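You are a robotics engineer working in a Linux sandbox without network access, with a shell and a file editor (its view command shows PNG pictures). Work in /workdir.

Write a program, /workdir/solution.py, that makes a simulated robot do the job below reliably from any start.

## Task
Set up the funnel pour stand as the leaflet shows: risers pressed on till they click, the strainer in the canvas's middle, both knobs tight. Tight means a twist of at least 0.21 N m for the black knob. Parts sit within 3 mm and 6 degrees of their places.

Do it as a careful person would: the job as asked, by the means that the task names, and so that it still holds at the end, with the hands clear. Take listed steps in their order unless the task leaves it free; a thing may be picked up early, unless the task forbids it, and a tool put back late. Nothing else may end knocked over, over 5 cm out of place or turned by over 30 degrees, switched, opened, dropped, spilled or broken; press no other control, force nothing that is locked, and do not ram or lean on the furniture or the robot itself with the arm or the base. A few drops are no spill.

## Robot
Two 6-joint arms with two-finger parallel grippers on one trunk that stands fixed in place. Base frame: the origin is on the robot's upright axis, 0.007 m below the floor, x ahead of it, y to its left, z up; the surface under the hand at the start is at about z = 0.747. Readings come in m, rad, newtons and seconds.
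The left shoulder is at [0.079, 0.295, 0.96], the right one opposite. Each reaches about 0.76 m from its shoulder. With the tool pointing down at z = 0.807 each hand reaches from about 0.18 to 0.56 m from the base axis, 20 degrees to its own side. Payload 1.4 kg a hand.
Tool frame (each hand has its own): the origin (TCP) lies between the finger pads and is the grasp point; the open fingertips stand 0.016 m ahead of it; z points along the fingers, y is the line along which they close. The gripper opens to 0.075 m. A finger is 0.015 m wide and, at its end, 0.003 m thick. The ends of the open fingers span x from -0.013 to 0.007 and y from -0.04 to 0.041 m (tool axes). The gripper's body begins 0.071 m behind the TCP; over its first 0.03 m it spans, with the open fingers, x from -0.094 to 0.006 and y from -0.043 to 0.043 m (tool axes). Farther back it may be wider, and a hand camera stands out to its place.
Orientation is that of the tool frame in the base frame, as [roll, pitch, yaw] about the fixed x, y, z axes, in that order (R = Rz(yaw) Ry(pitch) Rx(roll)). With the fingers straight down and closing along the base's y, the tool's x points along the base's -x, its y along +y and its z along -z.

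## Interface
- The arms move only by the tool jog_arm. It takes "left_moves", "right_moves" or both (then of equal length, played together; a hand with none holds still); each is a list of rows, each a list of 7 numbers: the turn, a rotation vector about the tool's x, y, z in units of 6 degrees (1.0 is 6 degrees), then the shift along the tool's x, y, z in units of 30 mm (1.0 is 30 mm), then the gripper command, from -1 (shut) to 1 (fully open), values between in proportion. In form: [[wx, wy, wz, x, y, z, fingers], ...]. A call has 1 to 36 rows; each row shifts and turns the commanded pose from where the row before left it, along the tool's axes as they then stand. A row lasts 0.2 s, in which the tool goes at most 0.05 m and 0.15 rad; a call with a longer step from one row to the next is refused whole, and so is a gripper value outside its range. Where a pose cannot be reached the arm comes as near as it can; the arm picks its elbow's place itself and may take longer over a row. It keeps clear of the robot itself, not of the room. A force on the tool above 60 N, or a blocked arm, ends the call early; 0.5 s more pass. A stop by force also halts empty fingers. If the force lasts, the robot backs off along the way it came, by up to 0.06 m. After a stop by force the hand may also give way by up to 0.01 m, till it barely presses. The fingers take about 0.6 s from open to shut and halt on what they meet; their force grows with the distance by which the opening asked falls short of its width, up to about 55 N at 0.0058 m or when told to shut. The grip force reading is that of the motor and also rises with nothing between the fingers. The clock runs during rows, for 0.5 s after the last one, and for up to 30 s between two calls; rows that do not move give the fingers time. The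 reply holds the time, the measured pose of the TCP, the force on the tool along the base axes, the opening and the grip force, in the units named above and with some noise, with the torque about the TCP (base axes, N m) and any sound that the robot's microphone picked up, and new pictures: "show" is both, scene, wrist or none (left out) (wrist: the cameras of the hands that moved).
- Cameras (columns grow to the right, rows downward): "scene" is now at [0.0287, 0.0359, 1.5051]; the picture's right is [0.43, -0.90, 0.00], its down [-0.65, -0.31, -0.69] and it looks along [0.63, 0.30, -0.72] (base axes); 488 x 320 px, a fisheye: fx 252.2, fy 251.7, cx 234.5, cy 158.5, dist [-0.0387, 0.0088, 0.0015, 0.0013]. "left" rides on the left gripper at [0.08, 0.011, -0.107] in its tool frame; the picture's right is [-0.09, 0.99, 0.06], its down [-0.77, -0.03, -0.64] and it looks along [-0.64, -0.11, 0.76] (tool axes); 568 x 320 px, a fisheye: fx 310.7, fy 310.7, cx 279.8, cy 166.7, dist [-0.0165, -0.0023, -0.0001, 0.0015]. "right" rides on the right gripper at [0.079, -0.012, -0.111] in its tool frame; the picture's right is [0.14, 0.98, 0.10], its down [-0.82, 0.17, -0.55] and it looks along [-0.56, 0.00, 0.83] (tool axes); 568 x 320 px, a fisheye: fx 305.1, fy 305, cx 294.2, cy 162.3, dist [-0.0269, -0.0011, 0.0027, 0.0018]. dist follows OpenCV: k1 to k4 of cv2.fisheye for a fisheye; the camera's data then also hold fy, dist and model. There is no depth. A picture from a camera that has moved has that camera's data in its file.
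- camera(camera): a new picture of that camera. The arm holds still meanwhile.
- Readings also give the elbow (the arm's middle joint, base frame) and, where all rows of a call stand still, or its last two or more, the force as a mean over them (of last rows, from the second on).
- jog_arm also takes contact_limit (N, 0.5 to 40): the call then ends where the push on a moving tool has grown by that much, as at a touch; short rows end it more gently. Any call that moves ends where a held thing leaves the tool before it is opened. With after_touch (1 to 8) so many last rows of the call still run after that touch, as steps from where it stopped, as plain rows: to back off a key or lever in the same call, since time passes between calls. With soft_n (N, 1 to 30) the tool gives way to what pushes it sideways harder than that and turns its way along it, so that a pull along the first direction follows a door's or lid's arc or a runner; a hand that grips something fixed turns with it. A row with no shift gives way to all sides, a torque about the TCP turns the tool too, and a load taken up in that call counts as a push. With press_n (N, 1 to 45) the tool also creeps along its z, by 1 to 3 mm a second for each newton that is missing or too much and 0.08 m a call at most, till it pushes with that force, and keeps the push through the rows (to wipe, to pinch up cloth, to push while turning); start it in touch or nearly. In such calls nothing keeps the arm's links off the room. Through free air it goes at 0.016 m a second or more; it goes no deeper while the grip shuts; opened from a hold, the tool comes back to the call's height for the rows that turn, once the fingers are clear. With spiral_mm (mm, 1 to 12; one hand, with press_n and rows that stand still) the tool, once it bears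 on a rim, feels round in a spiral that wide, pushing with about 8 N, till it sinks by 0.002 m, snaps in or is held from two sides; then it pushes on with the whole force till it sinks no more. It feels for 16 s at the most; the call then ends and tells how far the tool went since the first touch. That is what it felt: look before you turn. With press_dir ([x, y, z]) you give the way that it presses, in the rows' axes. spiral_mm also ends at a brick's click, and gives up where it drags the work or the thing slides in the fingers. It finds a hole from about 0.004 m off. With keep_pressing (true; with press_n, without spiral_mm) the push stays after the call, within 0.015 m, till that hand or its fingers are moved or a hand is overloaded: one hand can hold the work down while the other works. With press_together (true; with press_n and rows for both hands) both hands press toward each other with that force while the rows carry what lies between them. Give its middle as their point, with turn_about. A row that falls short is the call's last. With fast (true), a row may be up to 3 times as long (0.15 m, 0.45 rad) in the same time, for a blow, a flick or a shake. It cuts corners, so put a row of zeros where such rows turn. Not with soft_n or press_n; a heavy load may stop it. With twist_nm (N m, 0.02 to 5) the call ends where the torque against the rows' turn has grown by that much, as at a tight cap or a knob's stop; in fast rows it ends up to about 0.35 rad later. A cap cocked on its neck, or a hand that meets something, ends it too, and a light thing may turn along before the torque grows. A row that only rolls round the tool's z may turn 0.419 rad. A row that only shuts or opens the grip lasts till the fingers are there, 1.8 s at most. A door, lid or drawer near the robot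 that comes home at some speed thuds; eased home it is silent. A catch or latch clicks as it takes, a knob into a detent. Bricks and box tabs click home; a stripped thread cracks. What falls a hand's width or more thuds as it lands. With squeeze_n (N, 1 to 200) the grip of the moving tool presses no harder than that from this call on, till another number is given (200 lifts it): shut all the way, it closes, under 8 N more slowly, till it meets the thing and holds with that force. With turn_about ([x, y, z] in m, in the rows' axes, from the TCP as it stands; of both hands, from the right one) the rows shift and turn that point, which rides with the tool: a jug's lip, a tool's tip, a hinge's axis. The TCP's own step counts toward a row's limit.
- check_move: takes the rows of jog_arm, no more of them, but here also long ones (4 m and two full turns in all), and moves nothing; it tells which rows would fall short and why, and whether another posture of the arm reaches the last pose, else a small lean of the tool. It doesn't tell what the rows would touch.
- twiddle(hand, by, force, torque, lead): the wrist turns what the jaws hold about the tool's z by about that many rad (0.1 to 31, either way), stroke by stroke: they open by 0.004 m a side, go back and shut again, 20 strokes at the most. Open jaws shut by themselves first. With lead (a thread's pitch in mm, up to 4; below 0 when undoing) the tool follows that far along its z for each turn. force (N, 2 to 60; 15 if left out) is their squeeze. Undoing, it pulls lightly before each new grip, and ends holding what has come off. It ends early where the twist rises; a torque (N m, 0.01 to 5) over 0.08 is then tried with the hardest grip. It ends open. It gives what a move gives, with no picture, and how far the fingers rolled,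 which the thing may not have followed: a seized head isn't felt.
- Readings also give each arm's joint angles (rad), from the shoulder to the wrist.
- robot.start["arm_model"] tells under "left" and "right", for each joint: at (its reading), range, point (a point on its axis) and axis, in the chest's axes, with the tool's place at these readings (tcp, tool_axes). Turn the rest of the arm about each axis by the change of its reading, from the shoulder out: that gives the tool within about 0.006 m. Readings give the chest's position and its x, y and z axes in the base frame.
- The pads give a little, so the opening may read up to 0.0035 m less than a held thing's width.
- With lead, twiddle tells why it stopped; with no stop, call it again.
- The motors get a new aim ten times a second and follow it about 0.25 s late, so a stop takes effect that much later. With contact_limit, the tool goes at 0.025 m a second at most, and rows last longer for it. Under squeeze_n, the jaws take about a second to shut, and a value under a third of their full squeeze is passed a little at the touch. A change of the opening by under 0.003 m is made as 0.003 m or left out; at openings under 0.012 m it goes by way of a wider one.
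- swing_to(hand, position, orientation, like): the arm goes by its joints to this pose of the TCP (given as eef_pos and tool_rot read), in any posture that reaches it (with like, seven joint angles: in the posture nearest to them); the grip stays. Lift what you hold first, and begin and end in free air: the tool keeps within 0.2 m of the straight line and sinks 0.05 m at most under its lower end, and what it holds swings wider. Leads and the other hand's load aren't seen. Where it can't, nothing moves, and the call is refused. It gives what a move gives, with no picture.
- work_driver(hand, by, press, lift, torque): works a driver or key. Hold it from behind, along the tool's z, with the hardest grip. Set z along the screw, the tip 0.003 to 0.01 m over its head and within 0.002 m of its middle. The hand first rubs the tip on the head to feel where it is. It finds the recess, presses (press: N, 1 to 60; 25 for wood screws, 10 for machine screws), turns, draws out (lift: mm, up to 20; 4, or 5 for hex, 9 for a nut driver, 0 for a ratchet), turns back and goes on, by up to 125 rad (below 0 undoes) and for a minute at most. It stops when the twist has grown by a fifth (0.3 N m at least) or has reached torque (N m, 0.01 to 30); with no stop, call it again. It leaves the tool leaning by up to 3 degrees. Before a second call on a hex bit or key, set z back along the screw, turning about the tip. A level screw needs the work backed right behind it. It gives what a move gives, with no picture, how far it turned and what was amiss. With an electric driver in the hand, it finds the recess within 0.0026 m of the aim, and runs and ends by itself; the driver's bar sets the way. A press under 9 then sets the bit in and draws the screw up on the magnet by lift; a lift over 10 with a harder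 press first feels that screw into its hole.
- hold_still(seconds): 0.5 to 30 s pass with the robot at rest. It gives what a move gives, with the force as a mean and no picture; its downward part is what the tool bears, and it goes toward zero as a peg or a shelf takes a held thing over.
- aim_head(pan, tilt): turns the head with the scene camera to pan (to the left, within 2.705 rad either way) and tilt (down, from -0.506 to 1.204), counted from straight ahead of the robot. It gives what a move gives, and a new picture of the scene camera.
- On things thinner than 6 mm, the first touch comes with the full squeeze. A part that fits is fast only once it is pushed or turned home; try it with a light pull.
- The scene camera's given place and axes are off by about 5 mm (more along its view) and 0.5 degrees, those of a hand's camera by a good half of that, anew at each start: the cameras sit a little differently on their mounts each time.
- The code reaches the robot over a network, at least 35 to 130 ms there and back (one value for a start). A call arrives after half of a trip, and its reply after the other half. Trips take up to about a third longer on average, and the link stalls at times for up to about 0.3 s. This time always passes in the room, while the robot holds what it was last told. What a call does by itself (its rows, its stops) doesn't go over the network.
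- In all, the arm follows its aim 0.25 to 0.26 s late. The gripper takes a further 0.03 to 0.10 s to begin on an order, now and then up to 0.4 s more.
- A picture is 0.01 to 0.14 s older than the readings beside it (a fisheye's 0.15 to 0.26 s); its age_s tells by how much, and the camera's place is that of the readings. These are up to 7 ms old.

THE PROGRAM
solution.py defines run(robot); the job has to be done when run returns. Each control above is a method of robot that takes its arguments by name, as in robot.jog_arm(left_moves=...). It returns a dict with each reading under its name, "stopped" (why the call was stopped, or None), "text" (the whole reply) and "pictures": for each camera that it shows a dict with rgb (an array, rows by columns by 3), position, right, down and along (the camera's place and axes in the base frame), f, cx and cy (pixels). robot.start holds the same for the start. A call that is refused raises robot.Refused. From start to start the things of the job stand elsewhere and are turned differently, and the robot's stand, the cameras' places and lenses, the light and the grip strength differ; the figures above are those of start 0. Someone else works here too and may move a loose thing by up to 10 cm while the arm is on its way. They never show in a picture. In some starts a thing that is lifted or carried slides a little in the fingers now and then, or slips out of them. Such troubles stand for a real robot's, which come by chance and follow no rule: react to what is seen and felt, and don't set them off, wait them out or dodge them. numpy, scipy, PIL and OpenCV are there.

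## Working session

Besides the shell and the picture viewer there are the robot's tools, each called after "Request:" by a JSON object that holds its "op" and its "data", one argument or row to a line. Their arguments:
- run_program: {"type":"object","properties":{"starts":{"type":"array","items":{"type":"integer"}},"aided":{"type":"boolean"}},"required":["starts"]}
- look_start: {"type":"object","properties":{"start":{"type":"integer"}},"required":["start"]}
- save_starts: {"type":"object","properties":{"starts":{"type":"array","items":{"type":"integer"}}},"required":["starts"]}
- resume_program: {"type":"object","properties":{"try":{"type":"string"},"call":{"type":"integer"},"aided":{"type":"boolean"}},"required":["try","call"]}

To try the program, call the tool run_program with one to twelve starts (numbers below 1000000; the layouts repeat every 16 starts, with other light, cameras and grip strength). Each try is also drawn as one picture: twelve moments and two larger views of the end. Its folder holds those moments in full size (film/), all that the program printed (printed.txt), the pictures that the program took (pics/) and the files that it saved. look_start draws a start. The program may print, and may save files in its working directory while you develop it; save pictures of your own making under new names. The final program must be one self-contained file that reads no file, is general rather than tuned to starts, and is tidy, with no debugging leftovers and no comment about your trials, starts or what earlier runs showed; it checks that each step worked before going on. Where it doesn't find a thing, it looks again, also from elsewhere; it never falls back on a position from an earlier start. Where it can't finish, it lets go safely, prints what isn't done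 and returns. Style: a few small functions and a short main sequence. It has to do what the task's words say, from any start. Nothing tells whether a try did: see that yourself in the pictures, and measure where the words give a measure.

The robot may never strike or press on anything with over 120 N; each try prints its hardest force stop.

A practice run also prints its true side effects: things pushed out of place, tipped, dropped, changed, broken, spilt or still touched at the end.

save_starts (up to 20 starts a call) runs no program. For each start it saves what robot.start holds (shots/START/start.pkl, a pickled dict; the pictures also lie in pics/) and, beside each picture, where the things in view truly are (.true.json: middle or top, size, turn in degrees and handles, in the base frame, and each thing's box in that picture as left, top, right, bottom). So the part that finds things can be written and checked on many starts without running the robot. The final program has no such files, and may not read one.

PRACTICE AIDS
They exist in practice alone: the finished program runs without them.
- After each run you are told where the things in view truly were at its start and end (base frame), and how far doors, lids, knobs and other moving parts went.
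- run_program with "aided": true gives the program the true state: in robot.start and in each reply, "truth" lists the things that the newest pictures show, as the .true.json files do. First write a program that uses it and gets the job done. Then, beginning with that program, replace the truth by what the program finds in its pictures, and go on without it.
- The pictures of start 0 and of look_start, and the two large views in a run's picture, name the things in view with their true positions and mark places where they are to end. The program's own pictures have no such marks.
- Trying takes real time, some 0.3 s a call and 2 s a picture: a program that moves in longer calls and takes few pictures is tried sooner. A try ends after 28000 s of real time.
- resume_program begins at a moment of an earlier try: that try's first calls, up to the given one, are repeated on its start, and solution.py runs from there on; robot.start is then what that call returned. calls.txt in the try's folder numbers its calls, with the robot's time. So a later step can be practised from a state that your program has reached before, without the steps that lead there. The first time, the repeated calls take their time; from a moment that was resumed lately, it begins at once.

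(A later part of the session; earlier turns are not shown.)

```bash
cd /workdir && cat src/d_arm.py
```

```text
# ---------------------------------------------------------------- the arms

OPEN = 0.075
FRICTION = np.array([7, 24, 13, 9, 9, 9]) / 1000  # rad by which a joint's command leads before it moves
PLAY = np.array([3.5, 1.8, 0.6, 1.6, 2.2, 2]) / 1000  # rad by which a motor leads its link
STIFFNESS = np.array([80, 80, 80, 10, 10, 10])  # N m per rad of lead
RAISE = np.array([0, -0.1, 0, 0.1, 0, 0])
IN_HAND = [2 * MM, 0.7 * MM, 2 * MM, 0.015, 0.06, 0.015]
OUTLOOKS = np.array([spin(Z, heading * DEG) @ spin(X, lean * DEG) @ spin(Y, tilt * DEG) @ DOWN
                     for heading in range(0, 360, 15) for tilt in range(-30, 46, 15) for lean in range(-60, 61, 20)])


class Trouble(Exception):
    """A step didn't work; the part's job starts over from a fresh look."""


class Arm:
    """One arm. Joint angles q are as its motors read them; tool poses are where the tool truly is."""

    def __init__(self, robot, name, bench):
        self.robot, self.name, self.bench = robot, name, bench
        self.side = 1 if name == "right" else -1
        self.error, self.aim = np.zeros(9), np.zeros(6)
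        self.note(robot.start)
        self.aim, self.opening, self.held, self.hold = self.motors, OPEN, None, None
        self.parked = joint_angles(self.side, shift(0.16, -0.54 * self.side, 1.0) @ spin(Z, -1.1 * self.side) @ DOWN)
        self.mount = self.given_mount = inv(self.reading) @ View(robot.start["pictures"][name]).pose

    def note(self, reply):
        self.reply, self.width = reply, reply[self.name + "_gripper_width"]
        roll, pitch, yaw = reply[self.name + "_tool_rot"]
        self.reading = shift(reply[self.name + "_eef_pos"]) @ spin(Z, yaw) @ spin(Y, pitch) @ spin(X, roll)
        self.motors = joint_angles(self.side, self.reading)
        self.q = self.motors - PLAY * np.tanh(2 * (self.aim - self.motors) / FRICTION)

    def frames(self, q):
        return [shift(self.error[6:]) @ link for link in links(self.side, q + self.error[:6])]

    def joints(self, tool):
        return joint_angles(self.side, shift(-self.error[6:]) @ tool) - self.error[:6]

    @property
    def tool(self):
        return self.frames(self.q)[2]

    def lead_for(self, force, point):
        """How far the joints' commands have to lead to push with a force at a point."""
        local = apply(inv(self.tool), point)
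        jacobian = (apply(self.frames(self.q + 1e-5 * np.eye(6))[2], local[None])[:, 0] - point) / 1e-5
        return jacobian @ force / STIFFNESS

    def room(self, q, opening, ignore=None, load=np.zeros((0, 4))):
        """Each ball's clearance at joint angles q, in units of what a ball of its size should have."""
        forearm, wrist, tool = self.frames(q)
        half = np.multiply.outer(opening, shift(Y / 2) - np.eye(4))
        groups = ((tool, HAND_BALLS), (tool + tool @ half, FINGER_BALLS), (tool - tool @ half, FINGER_BALLS * [1, -1, 1, 1]),
                  (wrist, WRIST_BALLS), (forearm, FOREARM_BALLS), (tool, load))
        centres = np.concatenate([apply(pose, balls[:, :3]) for pose, balls in groups], axis=1)
        radii = np.concatenate([balls[:, 3] for _, balls in groups])
        distance = np.minimum(self.bench.distance(centres, 2 * radii + 0.01, ignore), centres[..., 2] - self.bench.table)
        return (distance - radii) / (3 * MM + 0.4 * radii)

    def effort(self, tools, opening, ignore=None):
        """A cost for each tool pose; infinite where it is out of reach or in something's way."""
        q = self.joints(tools)
        cost = strain(q)
        fine = np.isfinite(cost)
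        if fine.any():
            room = self.room(q[fine], np.broadcast_to(opening, cost.shape)[fine], ignore)
            cost[fine] += np.where(room.min(axis=1) > 0.05, (np.maximum(1 - room, 0) ** 2).sum(axis=1), np.inf)
        return cost

    def jog(self, aims, **options):
        """Sends the commanded pose through these joint angles, one row each."""
        poses = links(self.side, np.array([self.aim, *aims]))[2]
        rows = [np.r_[rotvec(step) / (6 * DEG), step[:3, 3] / 0.03, 2 * self.opening / OPEN - 1].tolist()
                for step in inv(poses[:-1]) @ poses[1:]]
        self.aim = aims[-1]
        for first in range(0, len(rows), 36):
            self.note(self.robot.jog_arm(**{self.name + "_moves": rows[first:first + 36]}, show="none", **options))
            if self.reply["stopped"]:
                why = self.reply["stopped"]
                self.relax()
                raise Trouble(why)
        if "out of reach" in self.reply["text"]:
            self.relax()
        return self.reply

    def relax(self):
        """Puts the commanded pose where the tool is."""
        self.aim = self.motors
        self.note(self.robot.swing_to(hand=self.name, position=self.reading[:3, 3].tolist(), like=np.insert(self.q, 2, 0).tolist(),
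                                      orientation=Rotation.from_matrix(self.reading[:3, :3]).as_euler("xyz").tolist()))

    def follow(self, path, pace=0.035, **options):
        """Moves through joint angles, at pace metres a row, with each joint's command leading by its friction."""
        aims, here, lead = [self.aim], self.q, (self.aim - self.q).clip(-2.5 * FRICTION, 2.5 * FRICTION)
        for q in path:
            sense = np.sign(q - here) * (abs(q - here) > 0.1 * FRICTION)
            lead = np.where(sense == 0, lead, sense * np.maximum(sense * lead, FRICTION))
            aims += list(np.linspace(here, q, 2 + int(abs(q - here).max() / 0.05)) + lead)
            here = q
        aims = np.array(aims)
        poses = links(self.side, aims)[2]
        steps = np.array([gap(a, b) for a, b in zip(poses, poses[1:])])
        along = np.r_[0, np.cumsum(np.maximum(norm(steps[:, :3], axis=1) / pace, norm(steps[:, 3:], axis=1) / 0.13) + 1e-9)]
        marks = along[-1] - np.r_[np.arange(1.0, along[-1])[::-1], 0.4, 0.1, 0, 0]
        reply = self.jog(np.column_stack([np.interp(marks, along, joint) for joint in aims.T]), **options)
        return reply

    def move(self, tool, pace=0.02, **options):
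        """Moves the tool in a straight line."""
        step = gap(self.tool, tool)
        parts = np.linspace(0, 1, 2 + int(norm(step[:3]) / 0.03 + norm(step[3:]) / 0.2))[1:]
        return self.follow([self.joints(nudged(self.tool, step * part)) for part in parts], pace, **options)

    def travel(self, goal):
        """Goes to joint angles by the lowest way that clears everything."""
        load = np.zeros((0, 4))
        if self.held:
            points = self.held.kind.shape.points
            load = np.insert(apply(self.hold, points[::1 + len(points) // 60]), 3, 2 * MM, axis=1)
        ways = []
        for up, down in sorted(itertools.product((0, 1, 2, 3, 5, 7), repeat=2), key=sum):
            vias = [(q + k * RAISE).clip(JOINT_LOW + 0.04, JOINT_HIGH - 0.04) for q, k in ((self.q, up), (goal, down)) if k]
            path = [self.q, *vias, goal]
            q = np.vstack([np.linspace(a, b, 2 + int(abs(b - a).max() / 0.04)) for a, b in zip(path, path[1:])])
            room = self.room(q, self.width, self.held, load).min(axis=1)
            along = np.r_[0, np.cumsum(abs(np.diff(q, axis=0)).max(axis=1))]
            wanted = np.minimum(np.minimum(room[0] + 3 * along, room[-1] + 3 * (along[-1] - along)) - 0.1, 2.0)
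            ways.append((np.maximum(wanted - room, 0).sum(), path[1:]))
            if ways[-1][0] == 0:
                break
        self.follow(min(ways, key=lambda way: way[0])[1])

    def touch(self, tool, below):
        """Lowers the tool toward a pose, and so far below it, till it bears on something. Returns its height over the pose."""
        heights = [np.inf, np.inf, self.tool[2, 3] - tool[2, 3]]
        while heights[-1] > -below and heights[-3] - heights[-1] > 1.2 * MM:
            self.move(shift((heights[-1] - 3 * MM) * Z) @ tool)
            heights.append(self.tool[2, 3] - tool[2, 3])
            log("touch", gap(tool, self.tool) * 1000, (self.aim - self.q) * 1000)
        return heights[-1]

    def push(self, base, forces, point):
        """Pushes from joint angles base with these forces at a point, one after the other."""
        aims = [self.aim]
        for force in forces:
            aim = base + self.lead_for(force, point)
            aims += list(np.linspace(aims[-1], aim, 2 + int(abs(aim - aims[-1]).max() / 0.03))[1:])
        return self.jog(aims[1:])

    def grip(self, opening, squeeze=200):
        self.opening = min(opening, OPEN)
        self.jog([self.aim], squeeze_n=squeeze)

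    def look(self):
        view = View(self.robot.camera(camera=self.name)["pictures"][self.name])
        if self.held:
            view.pose, view.blockers = self.mount, hand_blockers(np.eye(4), self.width)
            self.hold, score = track(view, self.held.kind.shape, self.hold, IN_HAND, 20)
            self.held.pose = self.tool @ self.hold
            log("hold", score, self.hold[:3, 3] * 1000, rotvec(self.hold) / DEG)
        view.pose, view.blockers = self.tool @ self.mount, hand_blockers(self.tool, self.width)
        return view

    def outlooks(self, point, distance):
        """Joint angles from which the camera sees a point beyond the fingertips, with a cost for each."""
        sight = unit(0.03 * Z - self.mount[:3, 3])
        tools = np.concatenate([shift(point) @ OUTLOOKS @ shift(-self.mount[:3, 3] - far * distance * sight) for far in (1, 1.3, 1.7)])
        q = self.joints(tools)
        cost = np.repeat([0, 0.8, 2], len(OUTLOOKS)) + 4 * (1 + tools[:, 2, :3] @ sight) + 0.15 * abs(q - self.q).max(axis=1)
        best = np.argsort(cost + strain(q))[:300]
        cost = cost[best] + self.effort(shift(-0.02 * Z) @ tools[best], OPEN) / 2 + strain(q[best]) / 2
        order = np.argsort(cost)[:np.isfinite(cost).sum()]
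        return q[best][order], cost[order]
```

```bash
cd /workdir && cat src/e_bench.py src/f_plan.py
```

```text
# ---------------------------------------------------------------- the bench

FOUND = 0.33  # the lowest score that counts as a sighting


class Thing:
    def __init__(self, name, kind, colour):
        self.name, self.kind, self.colour, self.pose, self.placed = name, kind, colour, None, False

    @property
    def centre(self):
        return apply(self.pose, self.kind.shape.centre)


class Bench:
    """The table, what is on it and the two arms that work there."""

    def __init__(self, robot):
        self.robot, self.table, self.top, self.head_error = robot, 0.74, None, np.eye(4)
        self.things = [Thing(*entry) for entry in KIT]
        self.pan, = self.named("drip pan")
        self.arms = [Arm(robot, name, self) for name in ("right", "left")]

    def named(self, name):
        return [thing for thing in self.things if thing.name == name]

    def obstacles(self, *ignored):
        return [(t.kind.body, t.pose) for t in self.things if t not in ignored and t.pose is not None]

    def distance(self, points, reach, ignore=None):
        """How far points lie from the nearest thing, up to reach."""
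        room = np.full(points.shape[:-1], reach)
        x, y, z = np.ascontiguousarray(np.moveaxis(points, -1, 0))
        for shape, pose in [(TRUNK, UPRIGHT), *self.obstacles(ignore)]:
            centre, half = apply(pose, shape.centre), abs(pose[:3, :3]) @ shape.half
            near = (abs(x - centre[0]) - half[0] < room) & (abs(y - centre[1]) - half[1] < room) & (z - centre[2] - half[2] < room)
            room[near] = np.minimum(room[near], shape.distance(apply(inv(pose), points[near])))
        return room

    def move(self, thing, pose):
        """Notes a thing's new pose; the pan and what is placed on it go together."""
        if thing.placed:
            step = pose @ inv(thing.pose)
            for other in self.things:
                other.pose = step @ other.pose if other.placed else other.pose
        thing.pose = pose

    def search(self, view, thing, middle, span, wrong=()):
        view.others = self.obstacles(thing) + [(thing.kind.body, pose) for pose in wrong]
        return search(view, thing, np.r_[middle[:2], self.table], span)

    def use(self, arm):
        """Gets every other arm out of the way."""
        for other in self.arms:
            if other is not arm and abs(other.q - other.parked).max() > 0.2:
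                other.travel(other.parked)
        return arm

    def look_at(self, point, distance, choice=0):
        """A hand's picture of a point; each choice looks from another side."""
        options = [(cost + 2 * (abs(arm.q - arm.parked).max() < 0.2), arm, q)
                   for arm in self.arms for q, cost in zip(*arm.outlooks(point, distance))]
        if not options:
            raise Trouble("no hand can look there")
        for _ in range(choice + 1):
            _, arm, q = min(options, key=lambda option: option[0])
            options = [option for option in options if option[1] is not arm or norm(option[2] - q) > 1.0] or options
        arm.opening = OPEN
        self.use(arm).travel(q)
        return arm.look()


def survey(bench, things, wrong=()):
    """Finds things with the head's camera, though not at the poses that have proved wrong."""
    bench.use(None)
    views = {y: View(bench.robot.aim_head(pan=1.8 * y, tilt=1.0)["pictures"]["scene"]) for y in (0.25, -0.25)}
    for view in views.values():
        view.pose, view.blockers = bench.head_error @ view.pose, [(TRUNK, shift(-0.012 * X))]
    for thing in things:
        x, depth = (0.78, 0.15) if thing.kind is LEAFLET else (0.49, 0.32)
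        found = [(*bench.search(view, thing, (x, y), (depth, 0.32), wrong), view) for y, view in views.items()]
        score, pose, view = max(found, key=lambda entry: entry[0])
        if thing is bench.pan:
            stripe = np.linspace((-0.05, -0.093, 0.018), (0.05, -0.093, 0.018), 9)
            pose = max(pose, pose @ spin(Z, np.pi), key=lambda p: tint(view.sample(view.rgb, view.project(apply(p, stripe))))[:, 0].mean())
        bench.move(thing, pose)
        log("survey", thing.name, score, thing.centre, thing.pose[:3, 2])
    return views


def locate(bench, thing):
    """Finds a loose thing, and its neighbours, from close by; where it is gone, looks for it all over."""
    wrong = []
    for attempt in range(12):
        before = thing.centre
        view = bench.look_at(before, 0.2 + 0.6 * thing.kind.shape.radius, attempt % 2)
        for other in bench.things:
            if other.pose is not None and not other.placed and other is not thing and other.kind is not LEAFLET:
                if norm(other.centre - before) < 0.12 + other.kind.shape.radius and view.shows(other.centre[None]).all():
                    score, pose = bench.search(view, other, other.centre, [0.06 if other.kind is FUNNEL else 0.02] * 2)
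                    other.pose = pose if score > FOUND + 0.05 else other.pose
        for span in (0.02, 0.11):
            score, pose = bench.search(view, thing, before, (span, span))
            log("locate", thing.name, span, score, pose is not None and (gap(thing.pose, pose) * 1000, pose[:3, 2]))
            if score > FOUND + 0.08:
                break
        if score > FOUND:
            bench.move(thing, pose)
            if norm(thing.centre - before) < 0.03:
                return
        elif attempt % 2:
            wrong.append(thing.pose)
            survey(bench, [thing], wrong)
    raise Trouble("the %s isn't to be found" % thing.name)


def sight_pan(bench, view):
    guess, slack = bench.pan.pose, [0.02] * 3 + [0.1] * 3
    rough = max((fit([view], PAN.shape, move @ guess, slack, widths=(8, 5, 2.5, 1.3))
                 for move in slide(view, PAN.shape, guess, 44, 3)), key=lambda found: found[1])
    return fit([view], PAN_DETAIL, rough[0], slack, widths=(3, 2, 1.3))


def calibrate(bench):
    """Finds each arm's joint errors, its camera's seat and the pan's pose from pictures of the pan."""
    first, sightings = bench.pan.pose, []
    spread = np.r_[0.008, 0.008, 0.008, 0.01, np.tile([0.015, 0.015, 0.012, 0.05, 0.03, 0.06, 0.007, 0.007, 0.007], 2)]

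    def misfit(x):
        values = x * spread
        bench.pan.pose = nudged(first, np.r_[values[:3], 0, 0, values[3]])
        bench.arms[0].error, bench.arms[1].error = values[4:13], values[13:]
        return np.concatenate([x] + [weight @ gap(arm.frames(q)[2] @ arm.mount @ seen, bench.pan.pose) for arm, q, seen, weight in sightings])

    x = np.zeros(len(spread))
    for arm in bench.arms:
        choices, cost = bench.use(arm).outlooks(bench.pan.centre, 0.29)
        apart, views = np.full(len(choices), 2.0), []
        while len(views) < 8 and sum(s[0] is arm for s in sightings) < 5:
            goal = choices[np.argmax(apart - 0.3 * cost)]
            apart = np.minimum(apart, norm(choices - goal, axis=1))
            arm.travel(goal)
            view = arm.look()
            pose, score, info = sight_pan(bench, view)
            if score > 0.45:
                noise = 4 * inv(info + np.eye(6)) + np.diag([0.8 * MM] * 3 + [0.3 * DEG] * 3) ** 2
                sightings.append((arm, arm.q, inv(view.pose) @ pose, np.linalg.cholesky(inv(noise)).T))
            log("sight", arm.name, score, gap(pose, bench.pan.pose) * 1000)
            view.pose, view.blockers = arm.given_mount, []
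            views.append(view)
            seat = fit(views, finger_outline(OPEN), np.eye(4), [0.003] * 3 + [0.004] * 3, widths=(12, 8, 5, 2.5, 1.3))[0]
            arm.mount = inv(seat) @ arm.given_mount
            x = least_squares(misfit, x).x
            misfit(x)
            bench.table = bench.pan.pose[2, 3]
        if sum(s[0] is arm for s in sightings) < 3:
            return False
    log("calibrated", x, misfit(x)[len(x):].std(), bench.pan.pose[:3, 3])
    return True


def take_stock(bench):
    """Finds everything, and ties arms and cameras to the pan, which has to lie still meanwhile."""
    for _ in range(4):
        for thing in bench.things:
            thing.pose = None
        survey(bench, bench.things)
        seen = bench.pan.pose
        if calibrate(bench):
            known = bench.pan.pose
            survey(bench, [bench.pan])
            if norm(gap(seen, bench.pan.pose)[:2]) < 0.01:
                break
    else:
        raise Trouble("the hands' cameras don't find the drip pan")
    bench.head_error = shift(gap(seen, known)[:3])
    for thing in bench.things:
        thing.pose = bench.head_error @ thing.pose
    bench.pan.pose, bench.pan.placed = known, True
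    sides = ConvexHull([t.centre[:2] for t in bench.things if t.kind is not POST]).equations
    spots = np.mgrid[0.2:0.7:0.02, -0.6:0.6:0.02, 1:2].reshape(3, -1).T
    spots = spots[(spots @ sides.T).max(axis=1) < 0] * [1, 1, bench.table]
    bench.top = spots[BRIDGE.shape.distance(apply(inv(bench.named("bridge")[0].pose), spots)) > 0.045, :2]


# ---------------------------------------------------------------- choosing how to hold and pass a part

BACK, LIFT = 0.04, 0.04
PASS_COST = 6.0


def handholds(arm, thing, poses, turns, upright=2.0):
    """For each pose and each of the thing's grips: the lowest cost over its turns, and that tool pose."""
    kind = thing.kind
    tools = poses[:, None, None] @ turns[:, None] @ kind.grips
    cost = upright * (1 + tools[..., 2, 2]) + 8 * tools[..., 2, 1] ** 2 + 40 * (1 - turns[:, None, 2, 2])
    cost[(tools[..., 2, 2] > 0.01) | (tools[..., 2, :] @ [-0.04, 0, -0.08, 1] < arm.bench.table + 0.03)] = np.inf
    opening = np.broadcast_to(np.minimum(kind.width(kind.grips) + kind.spare, OPEN), cost.shape)
    for moved in tools, tools @ shift(-BACK * Z), shift(LIFT * Z) @ tools:
        fine = np.isfinite(cost)
        cost[fine] += arm.effort(moved[fine], opening[fine], thing) * (1 if moved is tools else 0.4)
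    best = cost.argmin(axis=1)
    return cost.min(axis=1), np.take_along_axis(tools, best[:, None, :, None, None], axis=1)[:, 0]


def free_spots(bench, thing):
    """Resting poses for a thing on clear parts of the table, well apart."""
    spots = np.insert(bench.top, 2, bench.table + 0.01, axis=1)
    room = bench.distance(spots, thing.kind.shape.radius + 0.05, thing) - thing.kind.shape.radius
    worth = np.where(room > 0.012, room - 0.1 * abs(spots[:, 0] - 0.4) - 0.03 * abs(spots[:, 1]), -np.inf)
    chosen = []
    while len(chosen) < 12 and np.isfinite(worth.max()):
        chosen.append(spots[worth.argmax()] - 0.01 * Z)
        worth[norm(spots - chosen[-1], axis=1) < 0.07] = -np.inf
    ways = [spin(Z, yaw * DEG) @ rest for rest in thing.kind.steady for yaw in range(0, 30 if rest is UPRIGHT else 360, 30)]
    return np.array([shift(spot) @ way for spot in chosen for way in ways])


def plan(bench, thing, goal):
    """The first leg of the easiest way to the goal: arm, grasp, the thing's next pose and whether that is the goal."""
    def both(poses, turns, **options):
        return [np.stack(x, axis=1) for x in zip(*(handholds(arm, thing, poses, turns, **options) for arm in bench.arms))]

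    kind = thing.kind
    (take,), (grasps,) = both(thing.pose[None], kind.spins)
    put, tools = both(goal[None], kind.spins, upright=60.0 if kind is RISER else 2.0)
    if (take + put).min() > take.min() + put.min() + PASS_COST and kind.steady:
        spots = free_spots(bench, thing)
        retake, (drop, drop_tools) = both(spots, kind.spins)[0], both(spots, kind.drops)
        tools = np.concatenate([tools, drop_tools])
        for _ in range(3):
            onward = (retake + put.min(axis=0)).min(axis=(1, 2), keepdims=True)
            put = np.concatenate([put[:1], drop + onward + PASS_COST])
    spot, arm, grip = np.unravel_index((take + put).argmin(), put.shape)
    log("plan", thing.name, "take", take.min(axis=1), "put", put[0].min(axis=1), "total", (take + put).min(), "spot", spot, "arm", arm, "grip", grip,
        take[arm, grip], grasps[arm, grip][:3, 2], tools[spot, arm, grip][:3, 2], tools[spot, arm, grip][:3, 3])
    if not np.isfinite((take + put).min()):
        raise Trouble("no hand can bring the %s to its place" % thing.name)
    return bench.arms[arm], grasps[arm, grip], tools[spot, arm, grip] @ inv(grasps[arm, grip]) @ thing.pose, spot == 0
```

```bash
cd /workdir && cat src/g_hands.py src/h_steps.py dev/hook.py dev/e14.py dev/build.sh dev/L.sh dev/show.py
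```

```text
# ---------------------------------------------------------------- taking, carrying and letting go

STANDING = [0.01, 0.01, 0.01, 0.015, 0.015, 0.03]  # how far the stand may differ from where it was last seen


def pick(arm, thing, grasp):
    kind, hold = thing.kind, inv(grasp) @ thing.pose
    grip = min((side @ grip for side in kind.turns for grip in kind.grips), key=lambda g: norm(g - inv(hold)))
    arm.opening = OPEN
    arm.bench.use(arm).travel(arm.joints(grasp @ shift(-BACK * Z)))
    arm.opening = min(kind.width(grip) + kind.spare, OPEN)
    for reach, steps in (40, (0.032, 0.024)), (10, (0.012, 0.004, 0)):
        view = arm.look()
        view.others = arm.bench.obstacles(thing)
        pose, score = track(view, kind.shape, thing.pose, RESTING, reach)
        log("refit", thing.name, score, gap(thing.pose, pose) * 1000)
        if score < FOUND:
            raise Trouble("the %s isn't where it was seen" % thing.name)
        thing.pose = pose
        for back in steps:
            arm.move(thing.pose @ inv(hold) @ shift(-back * Z))
    log("at grasp", gap(thing.pose @ inv(hold), arm.tool) * 1000)
    arm.grip(0, kind.squeeze)
    arm.held, arm.hold = thing, inv(grip)
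    arm.move(shift(LIFT * Z) @ arm.tool)
    log("gripped", kind.width(grip), arm.width)


def let_go(arm):
    """Takes the load off the arm, opens a little and draws back."""
    arm.push(arm.q, [0 * Z], arm.tool[:3, 3])
    thing, arm.held = arm.held, None
    thing.pose = arm.tool @ arm.hold
    arm.grip(arm.width + thing.kind.spare)
    arm.move(arm.tool @ shift(-BACK * Z))


def set_down(arm, pose):
    arm.travel(arm.joints(shift(LIFT * Z) @ pose @ inv(arm.hold)))
    arm.look()
    arm.move(shift(0.012 * Z) @ pose @ inv(arm.hold))
    arm.touch(pose @ inv(arm.hold), 0.02)
    let_go(arm)


def line_up(arm, anchors, pose, heights):
    """Brings the held part down over a pose on the stand, steering by the anchors' look. Returns that pose as now known."""
    bench, base = arm.bench, anchors[0]
    seat, shape = inv(base.pose) @ pose, joined([(t.kind.detail, inv(base.pose) @ t.pose) for t in anchors])
    arm.travel(arm.joints(shift((heights[0] + 0.016) * Z) @ pose @ inv(arm.hold)))
    for k, height in enumerate(heights):
        view = arm.look()
        view.others = bench.obstacles(*anchors)
        pose, score = track(view, shape, base.pose, STANDING, 8 if k else 30)
        log("anchor", score, gap(base.pose, pose) * 1000, "line", gap(pose @ seat, arm.held.pose) * 1000, rel(arm.held))
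        bench.move(base, pose)
        for above in (height + 3 * MM, height):
            arm.move(shift(above * Z) @ base.pose @ seat @ inv(arm.hold))
    return base.pose @ seat


# ---------------------------------------------------------------- the leaflet's steps

def bring(bench, thing, base, seat):
    """Gets a thing into a hand that can take it to its seat on base. Returns that arm and the pose to aim for."""
    for _ in range(6):
        locate(bench, thing)
        arm, grasp, pose, last = plan(bench, thing, base.pose @ seat)
        pick(arm, thing, grasp)
        if last:
            return arm, pose
        set_down(arm, pose)
    raise Trouble("no good hold on the %s" % thing.name)


def feel_in(arm, pose, depth):
    """Lowers the held part onto its seat; where it stays up on a rim, circles it about under a light push."""
    tool = pose @ inv(arm.hold)
    for sideways in (1.0, 1.5, 2.0, 2.5, 3.0):
        height = arm.touch(tool, 3 * MM)
        log("felt", height, rel(arm.held))
        if height < depth:
            return True
        arm.push(arm.joints(shift(height * Z) @ tool), [*(ring(sideways, -1.5, sides=12)), -1.5 * Z], pose[:3, 3] + height * Z)
    return False


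def press_riser(arm, pose):
    pose = line_up(arm, [arm.bench.pan], pose, (0.022, 0.015, 0.012))
    tool = pose @ inv(arm.hold)
    feel_in(arm, pose, 0.008)
    for force in (6, 12, 20, 28, 36, 44):
        reply = arm.push(arm.joints(tool), [-force * Z] * 2, pose[:3, 3])
        log("push", force, gap(tool, arm.tool) * 1000)
        if "snap" in reply["text"]:
            break
    arm.push(arm.joints(tool), [0 * Z], pose[:3, 3])
    let_go(arm)

# ---- development hooks
import pickle, time, traceback
np.set_printoptions(precision=2, suppress=True, linewidth=220)
LOG, LINES, STATE = [], [], {}
def log(*a):
    LINES.append("%6.1f #%d " % (STATE.get('clock', 0), STATE.get('calls', 0)) + " ".join("%.3f" % x if isinstance(x, float) else str(x) for x in a))
class Spy:
    def __init__(s, robot): s.r = robot; s.start = robot.start; s.Refused = robot.Refused; s.see(robot.start)
    def see(s, r):
        STATE['clock'] = r.get('clock', STATE.get('clock', 0))
        if r.get('truth'):
            STATE['truth'] = r['truth']
            for t in r['truth']:
                if t['name'] == 'drip pan': STATE['P'] = true_pose(t, PAN)
    def __getattr__(s, n):
        def call(**k):
            STATE['calls'] = STATE.get('calls', 0) + 1
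            if LOG and 'things' in LOG[-1]: LOG[-1]['after'] = [(t.name, t.pose) for t in STATE['bench'].things]
            r = getattr(s.r, n)(**k); s.see(r)
            LOG.append(dict(n=n, k=k, r=r, i=STATE['calls']))
            if 'clock' in r:
                extra = [l for l in r['text'].split('\n') if not l.startswith(('clock', 'left_', 'right_', 'chest', 'head', 'left joints', 'right joints'))]
                if extra: log('   >', n, ' | '.join(extra))
            return r
        return call
_look = Arm.look
def look(self):
    v = _look(self); b = STATE['bench'] = self.bench
    LOG[-1].update(pose=v.pose, tool=self.tool, width=self.width, q=self.q, aim=self.aim, mount=self.mount, table=b.table, things=[(t.name, t.pose) for t in b.things], tag=STATE.get('tag'), held=self.held and self.held.name, hold=self.hold)
    return v
Arm.look = look
def true_pose(t, kind):
    return shift(t['centre']) @ spin(Z, (t['yaw'] + (180 if kind is POST else 0)) * DEG) @ spin(Y, t['tilt'] * DEG) @ shift(-kind.shape.centre[2] * Z)
KINDS = {'drip pan': PAN, 'primed canvas': CANVAS, 'pink strainer': STRAINER, 'square post': POST, 'oak bridge': BRIDGE, 'purple funnel': FUNNEL, 'white funnel': FUNNEL, 'teal funnel': FUNNEL, 'yellow riser': RISER, 'black knob': KNOB, 'funnel stand': STAND}
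def wrap(main):
    def run(robot):
        try: main(Spy(robot))
        except Exception: print(traceback.format_exc()[-200:]); log(' / '.join(l.strip()[20:] for l in traceback.format_exc().split('\n') if 'File' in l), traceback.format_exc().split('\n')[-2])
        finally:
            log('cpu', time.process_time())
            open('log.txt', 'w').write("\n".join(LINES) + "\n"); pickle.dump(LOG, open('log.pkl', 'wb'))
    return run
def truly(thing):
    c = [true_pose(t, thing.kind) for t in STATE.get('truth', []) if thing.name in t['name']]
    return min(c, key=lambda T: norm(T[:3, 3] - thing.pose[:3, 3])) if c else None
def rel(thing):
    T = truly(thing)
    if T is None or 'P' not in STATE: return ''
    T = inv(STATE['P']) @ T
    return 'TRUE %s tilt %.0f yaw %.0f' % ((apply(T, thing.kind.shape.centre) - thing.kind.shape.centre).round(4) * 1000, angle(T[:3, 2], Z) / DEG, np.arctan2(T[1, 0], T[0, 0]) / DEG)
def snap(bench, tag):
    S = dict(things=[(t.name, t.pose, t.placed) for t in bench.things], table=bench.table, top=bench.top, P=STATE.get('P'), off=bench.head_error,
             arms=[dict({k: getattr(a, k) for k in ('error', 'aim', 'opening', 'hold', 'mount')}, held=a.held and bench.things.index(a.held)) for a in bench.arms])
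    pickle.dump(S, open('snap%d.pkl' % (STATE['calls']), 'wb')); log('SNAP', tag)
def unsnap(robot):
    S = pickle.loads(SNAP); STATE['calls'] = SNAP_CALL
    robot.start['pictures'] = {h: robot.camera(camera=h)['pictures'][h] for h in ('left', 'right')}
    bench = Bench(robot); bench.things += [Thing('rest', REST, WOOD)] * (len(S['things']) - len(KIT))
    for t, x in zip(bench.things, S['things']): t.pose, t.placed = x[1:]
    bench.table, bench.top, STATE['P'], bench.head_error = S['table'], S['top'], S['P'], S['off']
    for a, d in zip(bench.arms, S['arms']):
        a.__dict__.update(d); a.held = a.held and bench.things[a.held]; a.note(robot.start)
    return bench
def main(robot):
    bench = Bench(robot); take_stock(bench); snap(bench, 'calibrated')
    for k, (th, (x, y)) in enumerate(zip(bench.named('riser'), ((1, 1), (-1, 1), (1, -1), (-1, -1)))):
        arm, pose = bring(bench, th, bench.pan, shift(x * .042, y * .042, .0085))
        press_riser(arm, pose); th.placed = True
        arm.look(); log('END', rel(th)); snap(bench, 'riser')
run = wrap(main)
#!/bin/bash
cd /workdir; cat src/[a-y]_*.py dev/hook.py dev/$1.py > solution.py
if [ -n "$2" ]; then python3 -c "print('SNAP =',repr(open('runs/$2/snap$3.pkl','rb').read()));print('SNAP_CALL = $3')" >> solution.py; else echo "SNAP = SNAP_CALL = None" >> solution.py; fi
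python3 dev/check.py
#!/bin/bash
# L.sh run/start pattern [tail]
grep -E "$2" /workdir/runs/${1/\//_start}/log.txt | cut -c8- | tr -s ' ' | sed 's/array//g; s/\[ /[/g' | cut -c1-${4:-190} | tail -${3:-40}
"""show.py cols scale crop run:call[,call] ...   (draws the things as believed at the next look if '+' follows)"""
exec(open('/workdir/dev/vz.py').read())
import sys
KINDS = dict([k[:2] for k in KIT],rest=REST)
ims=[];sc=float(sys.argv[2]);crop=int(sys.argv[3])
for a in sys.argv[4:]:
    run,calls=a.split(':');run=run.replace('/','_start');V={v.i:v for v in looks(run)}
    for c in calls.split(','):
        v=V[int(c.rstrip('-'))];items=[] if c[-1]=='-' else [(PAN_DETAIL if n=='drip pan' else KINDS[n].shape,p) for n,p in v.e.get('after',v.e['things']) if p is not None and n in KINDS]
        ims.append(lab(draw(v,items,sc,(apply(v.e['tool'],.025*Z),crop) if crop else None),f'{run} #{c}'))
grid(ims,int(sys.argv[1]))
```

```bash
cd /workdir && cat dev/vz.py dev/data.py dev/sim.py dev/check.py; ls runs runs/020_start3 ; dev/L.sh 020/3 "plan|END|SNAP|felt|refit|gripped|>|Trouble" 70 170
```

```text
exec(open('/workdir/dev/dl.py').read())
fk0,ik0=fk,ik
import os
for f in sorted(glob.glob('/workdir/src/[a-y]_*.py')): exec(compile(open(f).read(),f,'exec'))
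def draw(view,items,scale=2,crop=None,gamma=0.8,flip=True):
    im=cv2.resize(((view.rgb/255)**gamma*255).astype(np.uint8),None,fx=scale,fy=scale,interpolation=cv2.INTER_CUBIC)
    cols=[(255,0,0),(0,255,0),(0,80,255),(255,0,255),(0,255,255)]
    for k,(sh,T) in enumerate(items):
        _,uv,n,l=view.outline(sh,T)
        for u,nn,ll in zip(uv,n,l):
            t=np.array([nn[1],-nn[0]])*ll*0.2
            a,b=[tuple(int(round(x*16)) for x in (u+s*t+0.5)*scale-0.5) for s in(-1,1)]
            cv2.line(im,a,b,cols[k%5],1,cv2.LINE_AA,4)
    if crop is not None:
        c=(view.project(np.asarray(crop[0]))+.5)*scale;r=int(crop[1]*scale)
        im=cv2.getRectSubPix(im,(2*r,2*r),(float(int(c[0]))+.5,float(int(c[1]))+.5))
    return np.ascontiguousarray(im[::-1,::-1]) if flip and view.size[0]==568 else im
def tpose(t): return shift(t['centre'])@turn(Z*t['yaw']*DEG)
def rrect(a,b,r,z):
    return np.array([[sx*(a-r)+r*np.cos(t),sy*(b-r)+r*np.sin(t),z] for k,(sx,sy) in enumerate([(1,1),(-1,1),(-1,-1),(1,-1)]) for t in k*np.pi/2+np.linspace(0,np.pi/2,5)])
from scipy.spatial import cKDTree
def bundle(make,par,D,fixed=(),widths=(4,4,3,3,2,2,1.5,1.5,1.2,1.2,1,1),slack=[.02]*3+[.1]*3,sig=3.0):
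    """D: list of [views, pose, prior]"""
    keys=[k for k in par if k not in fixed];par=dict(par)
    for w in widths:
        S=make(**par);dP=[]
        for k in keys:
            S2=make(**dict(par,**{k:par[k]+0.002}));d=(S2.points[cKDTree(S2.points).query(S.points)[1]]-S.points)/0.002
            d[norm(d,axis=1)>0.004]=0;dP.append(d)
        tree=cKDTree(S.points);H=np.eye(len(keys))/sig**2;g=np.zeros(len(keys));sc=[]
        for d in D:
            d[1],s,_=fit(d[0],S,d[1],slack,d[2] if len(d)>2 else None,(w,));sc.append(s);T=d[1]
            A=np.zeros((6+len(keys),)*2);A[:6,:6]=np.diag(1/np.square(slack));b=np.zeros(len(A))
            if len(d)>2:b[:6]=A[:6,:6]@gap(T,d[2])
            for v in d[0]:
                e=Edges(v,S,T,int(2*w+2));B=inv(v.pose)
                if not len(e.uv):continue
                idx=tree.query(e.points)[1]
                J=[e.travel(B@nudged(T,1e-5*x))/1e-5 for x in np.eye(6)]
                J+=[((v.project(apply(T,e.points+0.01*x[idx]))-e.uv)*e.normals).sum(1)/0.01 for x in dP]
                J=np.array(J);m,wt=e.match(np.zeros(len(idx)),w);W=J*wt*e.length/(6*w*w);A+=W@J.T;b+=W@m
            K=A[6:,:6]@inv(A[:6,:6]);H+=A[6:,6:]-K@A[:6,6:];g+=b[6:]-K@b[:6]
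        for k,x in zip(keys,np.linalg.solve(H,g)): par[k]=round(float(par[k]+1.5*x),2)
    print(round(np.mean(sc),3),par);return par,sc
def load(run,tags=None):
    """views with finger-calibrated camera; v.tool = reading"""
    P=pics(run);out=[]
    for h in SIDE:
        Q=[p for p in P if p['cam']==h]
        if not Q: continue
        V=[View(p) for p in Q]
        M=[inv(rd(p['r'],h))@v.pose for p,v in zip(Q,V)];given=nudged(M[0],np.median([gap(M[0],m) for m in M],axis=0))
        W=[View(p) for p in Q[:6]]
        for v in W:v.pose=given
        F=fit(W,finger_outline(.075),np.eye(4),[.003]*3+[.004]*3,widths=(12,8,5,2.5,1.3))[0];mount=inv(F)@given
        for p,v in zip(Q,V):
            v.tool=v.pose@inv(given);v.mount=mount;v.pose=v.tool@mount;v.h=h;v.tag=p['tag'];v.truth=p['truth'];v.r=p['r'];v.cmd=p['cmd']
            v.blockers=hand_blockers(v.tool,p['r'][h+'_gripper_width'])
            if tags is None or p['tag'] in tags: out.append(v)
    return out,P[0]['truth']

def looks(run,tag=None):
    out=[]
    for e in pickle.load(open(f'/workdir/runs/{run}/log.pkl','rb')):
        if 'pose' in e and (tag is None or e['tag']==tag):
            h=e['k']['camera'];v=View(e['r']['pictures'][h]);v.given=v.pose;v.pose=e['pose'];v.h=h;v.e=e;v.tag=e['tag'];v.i=e['i'];v.truth=e['r'].get('truth');v.blockers=hand_blockers(e['tool'],e['width']);out.append(v)
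    return out
def true_pose(t, kind):
    return shift(t['centre']) @ spin(Z, (t['yaw'] + (180 if kind is POST else 0)) * DEG) @ spin(Y, t['tilt'] * DEG) @ shift(-kind.shape.centre[2] * Z)
__name__='x'
exec(open('/workdir/dev/reach.py').read())
import time,sys
np.set_printoptions(precision=2,suppress=True,linewidth=220)
KINDS = {'drip pan': PAN, 'primed canvas': CANVAS, 'pink strainer': STRAINER, 'square post': POST, 'oak bridge': BRIDGE, 'purple funnel': FUNNEL, 'white funnel': FUNNEL, 'teal funnel': FUNNEL, 'yellow riser': RISER, 'black knob': KNOB, 'funnel stand': STAND}
def scenes():
    C=pickle.load(open('/workdir/dev/scenes.pkl','rb')) if os.path.exists('/workdir/dev/scenes.pkl') else {}
    n=len(C)
    for f in sorted(glob.glob('/workdir/runs/*/log.pkl')):
        run=f.split('/')[-2]
        if int(run[:3])>=13 and run not in C:
            C[run]=[(e['r']['pictures']['scene'],e['r'].get('truth')) for e in pickle.load(open(f,'rb'))[:8] if e['n']=='aim_head' and e['i']<9]
    if len(C)>n: pickle.dump(C,open('/workdir/dev/scenes.pkl','wb'))
    return {int(k.split('start')[1]):v for k,v in C.items() if v}
__name__='x'
exec(open('/workdir/dev/reach.py').read())
import time
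np.set_printoptions(precision=2,suppress=True,linewidth=220)
KINDS = {'drip pan': PAN, 'primed canvas': CANVAS, 'pink strainer': STRAINER, 'square post': POST, 'oak bridge': BRIDGE, 'purple funnel': FUNNEL, 'white funnel': FUNNEL, 'teal funnel': FUNNEL, 'yellow riser': RISER, 'black knob': KNOB, 'funnel stand': STAND}
class Fake:
    def __init__(s,k): s.start=pickle.load(open(f'/workdir/shots/{k}/start.pkl','rb'))
def mkbench(s):
    b=Bench(Fake(s))
    for t in things(s):
        if t['name'] in KINDS:
            th=b.pan if t['name']=='drip pan' else Thing(t['name'],KINDS[t['name']]);th.pose=true_pose(t,th.kind)
            if th is not b.pan:b.things.append(th)
    b.table=b.pan.pose[2,3]
    H=ConvexHull([t.centre[:2] for t in b.things]);g=np.mgrid[.2:.7:.02,-.6:.6:.02].reshape(2,-1).T
    b.top=g[(g@H.equations[:,:2].T+H.equations[:,2]).max(1)<0]
    return b
SEATS=[(RISER,(x*PEG,y*PEG,8.5)) for y in (1,-1) for x in (-1,1)]+[(CANVAS,(0,0,38.5)),(STRAINER,(0,0,55.5)),(POST,(125,0,8.5)),(POST,(-125,0,8.5)),(BRIDGE,(0,0,134.5)),(KNOB,(-125,0,144.5)),(KNOB,(125,0,144.5))]+[(FUNNEL,(x,0,119)) for x in (-56,0,56)]
def log(*a):
    global LAST;LAST=a
import sys
for s in map(int,sys.argv[1:]):
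    b=mkbench(s);o=f'{s}:';t0=time.time()
    for kind,p in SEATS:
        c=[t for t in b.things if t.kind is kind and not t.placed]
        if not c:o+=' -';continue
        th=c[0];goal=b.pan.pose@shift(np.array(p)*MM);o+=' '+th.name.split()[1][:2]+':'
        for k in range(5):
            try: arm,grasp,nxt,last=plan(b,th,goal)
            except Trouble: o+=f'FAIL{LAST[3]}{LAST[5]}';break
            o+=arm.name[0].upper()+('%.0f'%LAST[7]);th.pose=nxt
            if not last and kind is RISER and nxt[2,2]>.8: th.pose=shift(*nxt[:2,3],b.table)
            if last:o+='/%d'%(np.arccos(-LAST[16][2])/DEG+.5);break
        th.pose=goal;th.placed=True
    print(o,'%.0fs'%(time.time()-t0),flush=True)
import dis,builtins,time,types
t=time.time();c=compile(open('/workdir/solution.py').read(),'solution.py','exec');G={};exec(c,G)
def walk(c):
    for i in dis.get_instructions(c):
        if i.opname=='LOAD_GLOBAL' and i.argval not in G and not hasattr(builtins,i.argval): print('UNDEFINED',i.argval,'in',c.co_name)
    for k in c.co_consts:
        if isinstance(k,types.CodeType): walk(k)
walk(c);print('ok %.1fs'%(time.time()-t))
runs:
002_start1
003_start0
004_start0
004_start5
005_start0
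005_start1
005_start10
005_start2
005_start7
005_start8
006_start1
006_start2
006_start8
007_start0
007_start3
008_start0
009_start0
010_start3
011_start3
012_start3
013_start11
013_start3
013_start4
013_start5
013_start6
013_start9
014_start3
015_start3
016_start0
017_start0
017_start16
018_start2
019_start1
019_start13
019_start3
020_start1
020_start2
020_start3
020_start7

runs/020_start3:
calls.txt
film
film.png
log.pkl
log.txt
pics
printed.txt
snap193.pkl
snap275.pkl
snap29.pkl
snap337.pkl
snap99.pkl
solution.py
#29 SNAP calibrated
#31 plan riser take [0. inf] put [0. 0.] total 7.195 spot 13 arm 0 grip 11 0.412 [-0.09 0.6 -0.79] [0.56 0.56 -0.61] [0.42 -0.38 0.76]
#33 refit riser 0.630 [3.14 -1.52 1.48 7.21 1.15 -5.11]
#36 refit riser 0.658 [-0.65 0.31 0.46 7.6 1.31 6.99]
#41 gripped 0.030 0.029
#52 plan riser take [0. inf] put [0. 0.] total 0.000 spot 0 arm 0 grip 18 0.000 [-0. -0. -1.] [-0. 0. -1.] [0.45 0.02 0.77]
#54 refit riser 0.606 [-0.27 3.32 -3.65 -2.56 9.93 -53.82]
#57 refit riser 0.603 [0.62 -0.73 -2.3 -2.18 6.78 -55.51]
#62 gripped 0.030 0.029
#74 felt 0.009 TRUE [40.5 31.7 18.5] tilt 1 yaw 63
#77 felt 0.010 TRUE [40.4 33.7 18.5] tilt 1 yaw 63
#80 felt 0.009 TRUE [42.5 31.7 18.5] tilt 4 yaw 63
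#83 felt 0.009 TRUE [41.5 28.7 17.5] tilt 4 yaw 63
#87 felt 0.009 TRUE [40.4 32.7 18.5] tilt 4 yaw 63
#99 END TRUE [50.6 24.9 7.5] tilt 0 yaw 63
#99 SNAP riser
#101 plan riser take [0. 0.11] put [3.43 0.01] total 13.235 spot 9 arm 0 grip 30 0.000 [-0. 0. -1.] [-0. 0. -1.] [0.42 -0.38 0.76]
#103 refit riser 0.602 [2.64 0.18 -1.76 -4.67 -4.3 -19.37]
#106 refit riser 0.614 [0.9 0.38 -1.28 -4.72 -4.36 5.35]
#111 gripped 0.030 0.029
#124 plan riser take [0. inf] put [3.43 0.01] total 7.213 spot 26 arm 0 grip 23 0.787 [0.4 0.68 -0.61] [-0. -0.61 -0.79] [0.26 -0.08 0.76]
#126 refit riser 0.630 [2.72 5.71 0.6 6.56 -4. -17.62]
#129 refit riser 0.586 [-1.73 -2.52 0.75 0.22 -0.11 10.95]
#134 gripped 0.030 0.029
#151 plan riser take [0. 0.02] put [3.43 0.01] total 0.424 spot 0 arm 1 grip 17 0.020 [0.12 -0.04 -0.99] [0.1 0.05 -0.99] [0.48 0.1 0.77]
#153 refit riser 0.571 [2.52 -0.1 0.51 -0.75 0.13 16.13]
#156 refit riser 0.594 [-0.82 -0.13 0.3 -5.84 3.69 -38.27]
#161 gripped 0.030 0.029
#174 felt 0.010 TRUE [-40.8 43.3 18.5] tilt 1 yaw 111
#177 felt 0.010 TRUE [-40.8 43.3 18.5] tilt 1 yaw 111
#180 felt 0.010 TRUE [-40.8 43.3 18.5] tilt 1 yaw 110
#183 felt 0.010 TRUE [-39.8 43.3 18.5] tilt 1 yaw 111
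#186 felt 0.010 TRUE [-36.8 45.4 18.5] tilt 2 yaw 111
#188 > jog_arm heard: snap
#193 END TRUE [-41.7 42.3 7.5] tilt 0 yaw 111
#193 SNAP riser
#195 plan riser take [0.08 inf] put [0. 0.] total 13.273 spot 9 arm 0 grip 37 0.076 [-0. -0. -1.] [-0. -0. -1.] [0.42 -0.38 0.76]
#199 refit riser 0.632 [4.7 8.99 -0.1 -0.66 -0.24 -1.89]
#202 refit riser 0.637 [-1.39 -0.54 0.63 -1.76 2.87 -5.28]
#207 gripped 0.039 0.038
#220 plan riser take [0. inf] put [0. 0.] total 7.193 spot 13 arm 0 grip 23 0.778 [0.4 0.68 -0.61] [0.3 0.53 -0.79] [0.42 -0.36 0.76]
#222 refit riser 0.608 [0.37 2.49 3.04 8.21 -4.94 -9.21]
#225 refit riser 0.575 [-2.12 -1.74 -0.95 2.84 -1.55 24.92]
#230 gripped 0.030 0.029
#242 plan riser take [0. inf] put [0. 0.] total 0.001 spot 0 arm 0 grip 18 0.000 [-0. 0. -1.] [0. -0.01 -1. ] [0.37 0.02 0.77]
#244 refit riser 0.623 [-1.16 -1.17 -2.88 -1.68 4.76 -57.74]
#247 refit riser 0.621 [0.81 -0.74 -0.36 0.21 4.97 55.81]
#252 gripped 0.030 0.029
#268 felt -0.001 TRUE [42.7 -42.3 8.5] tilt 1 yaw 95
#270 > jog_arm heard: snap
#275 END TRUE [41.7 -42.3 7.5] tilt 0 yaw 95
#275 SNAP riser
#277 plan riser take [0. inf] put [0.01 0.01] total 8.199 spot 13 arm 0 grip 25 0.411 [0.57 0.2 -0.79] [0.3 0.53 -0.79] [0.42 -0.36 0.77]
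#279 refit riser 0.547 [-6.31 15.44 -1.97 -0.32 0.67 15.54]
#282 refit riser 0.541 [1.27 0.59 -0.98 -0.77 2.8 6.59]
#287 gripped 0.030 0.029
#300 plan riser take [0. inf] put [0.01 0.01] total 0.012 spot 0 arm 0 grip 18 0.000 [-0. 0. -1.] [-0.01 -0.02 -1. ] [0.37 0.1 0.77]
#302 refit riser 0.614 [-0.49 -1.93 -2.23 -0.87 4.25 -62.56]
#305 refit riser 0.617 [0.66 -0.77 -0.54 -2.46 5.34 -81.01]
#310 gripped 0.030 0.029
#326 > jog_arm heard: snap
#326 felt -0.002 TRUE [-41.3 -41.7 7.5] tilt 1 yaw -44
#337 END TRUE [-41.3 -41.7 7.5] tilt 0 yaw -45
#337 SNAP riser
```

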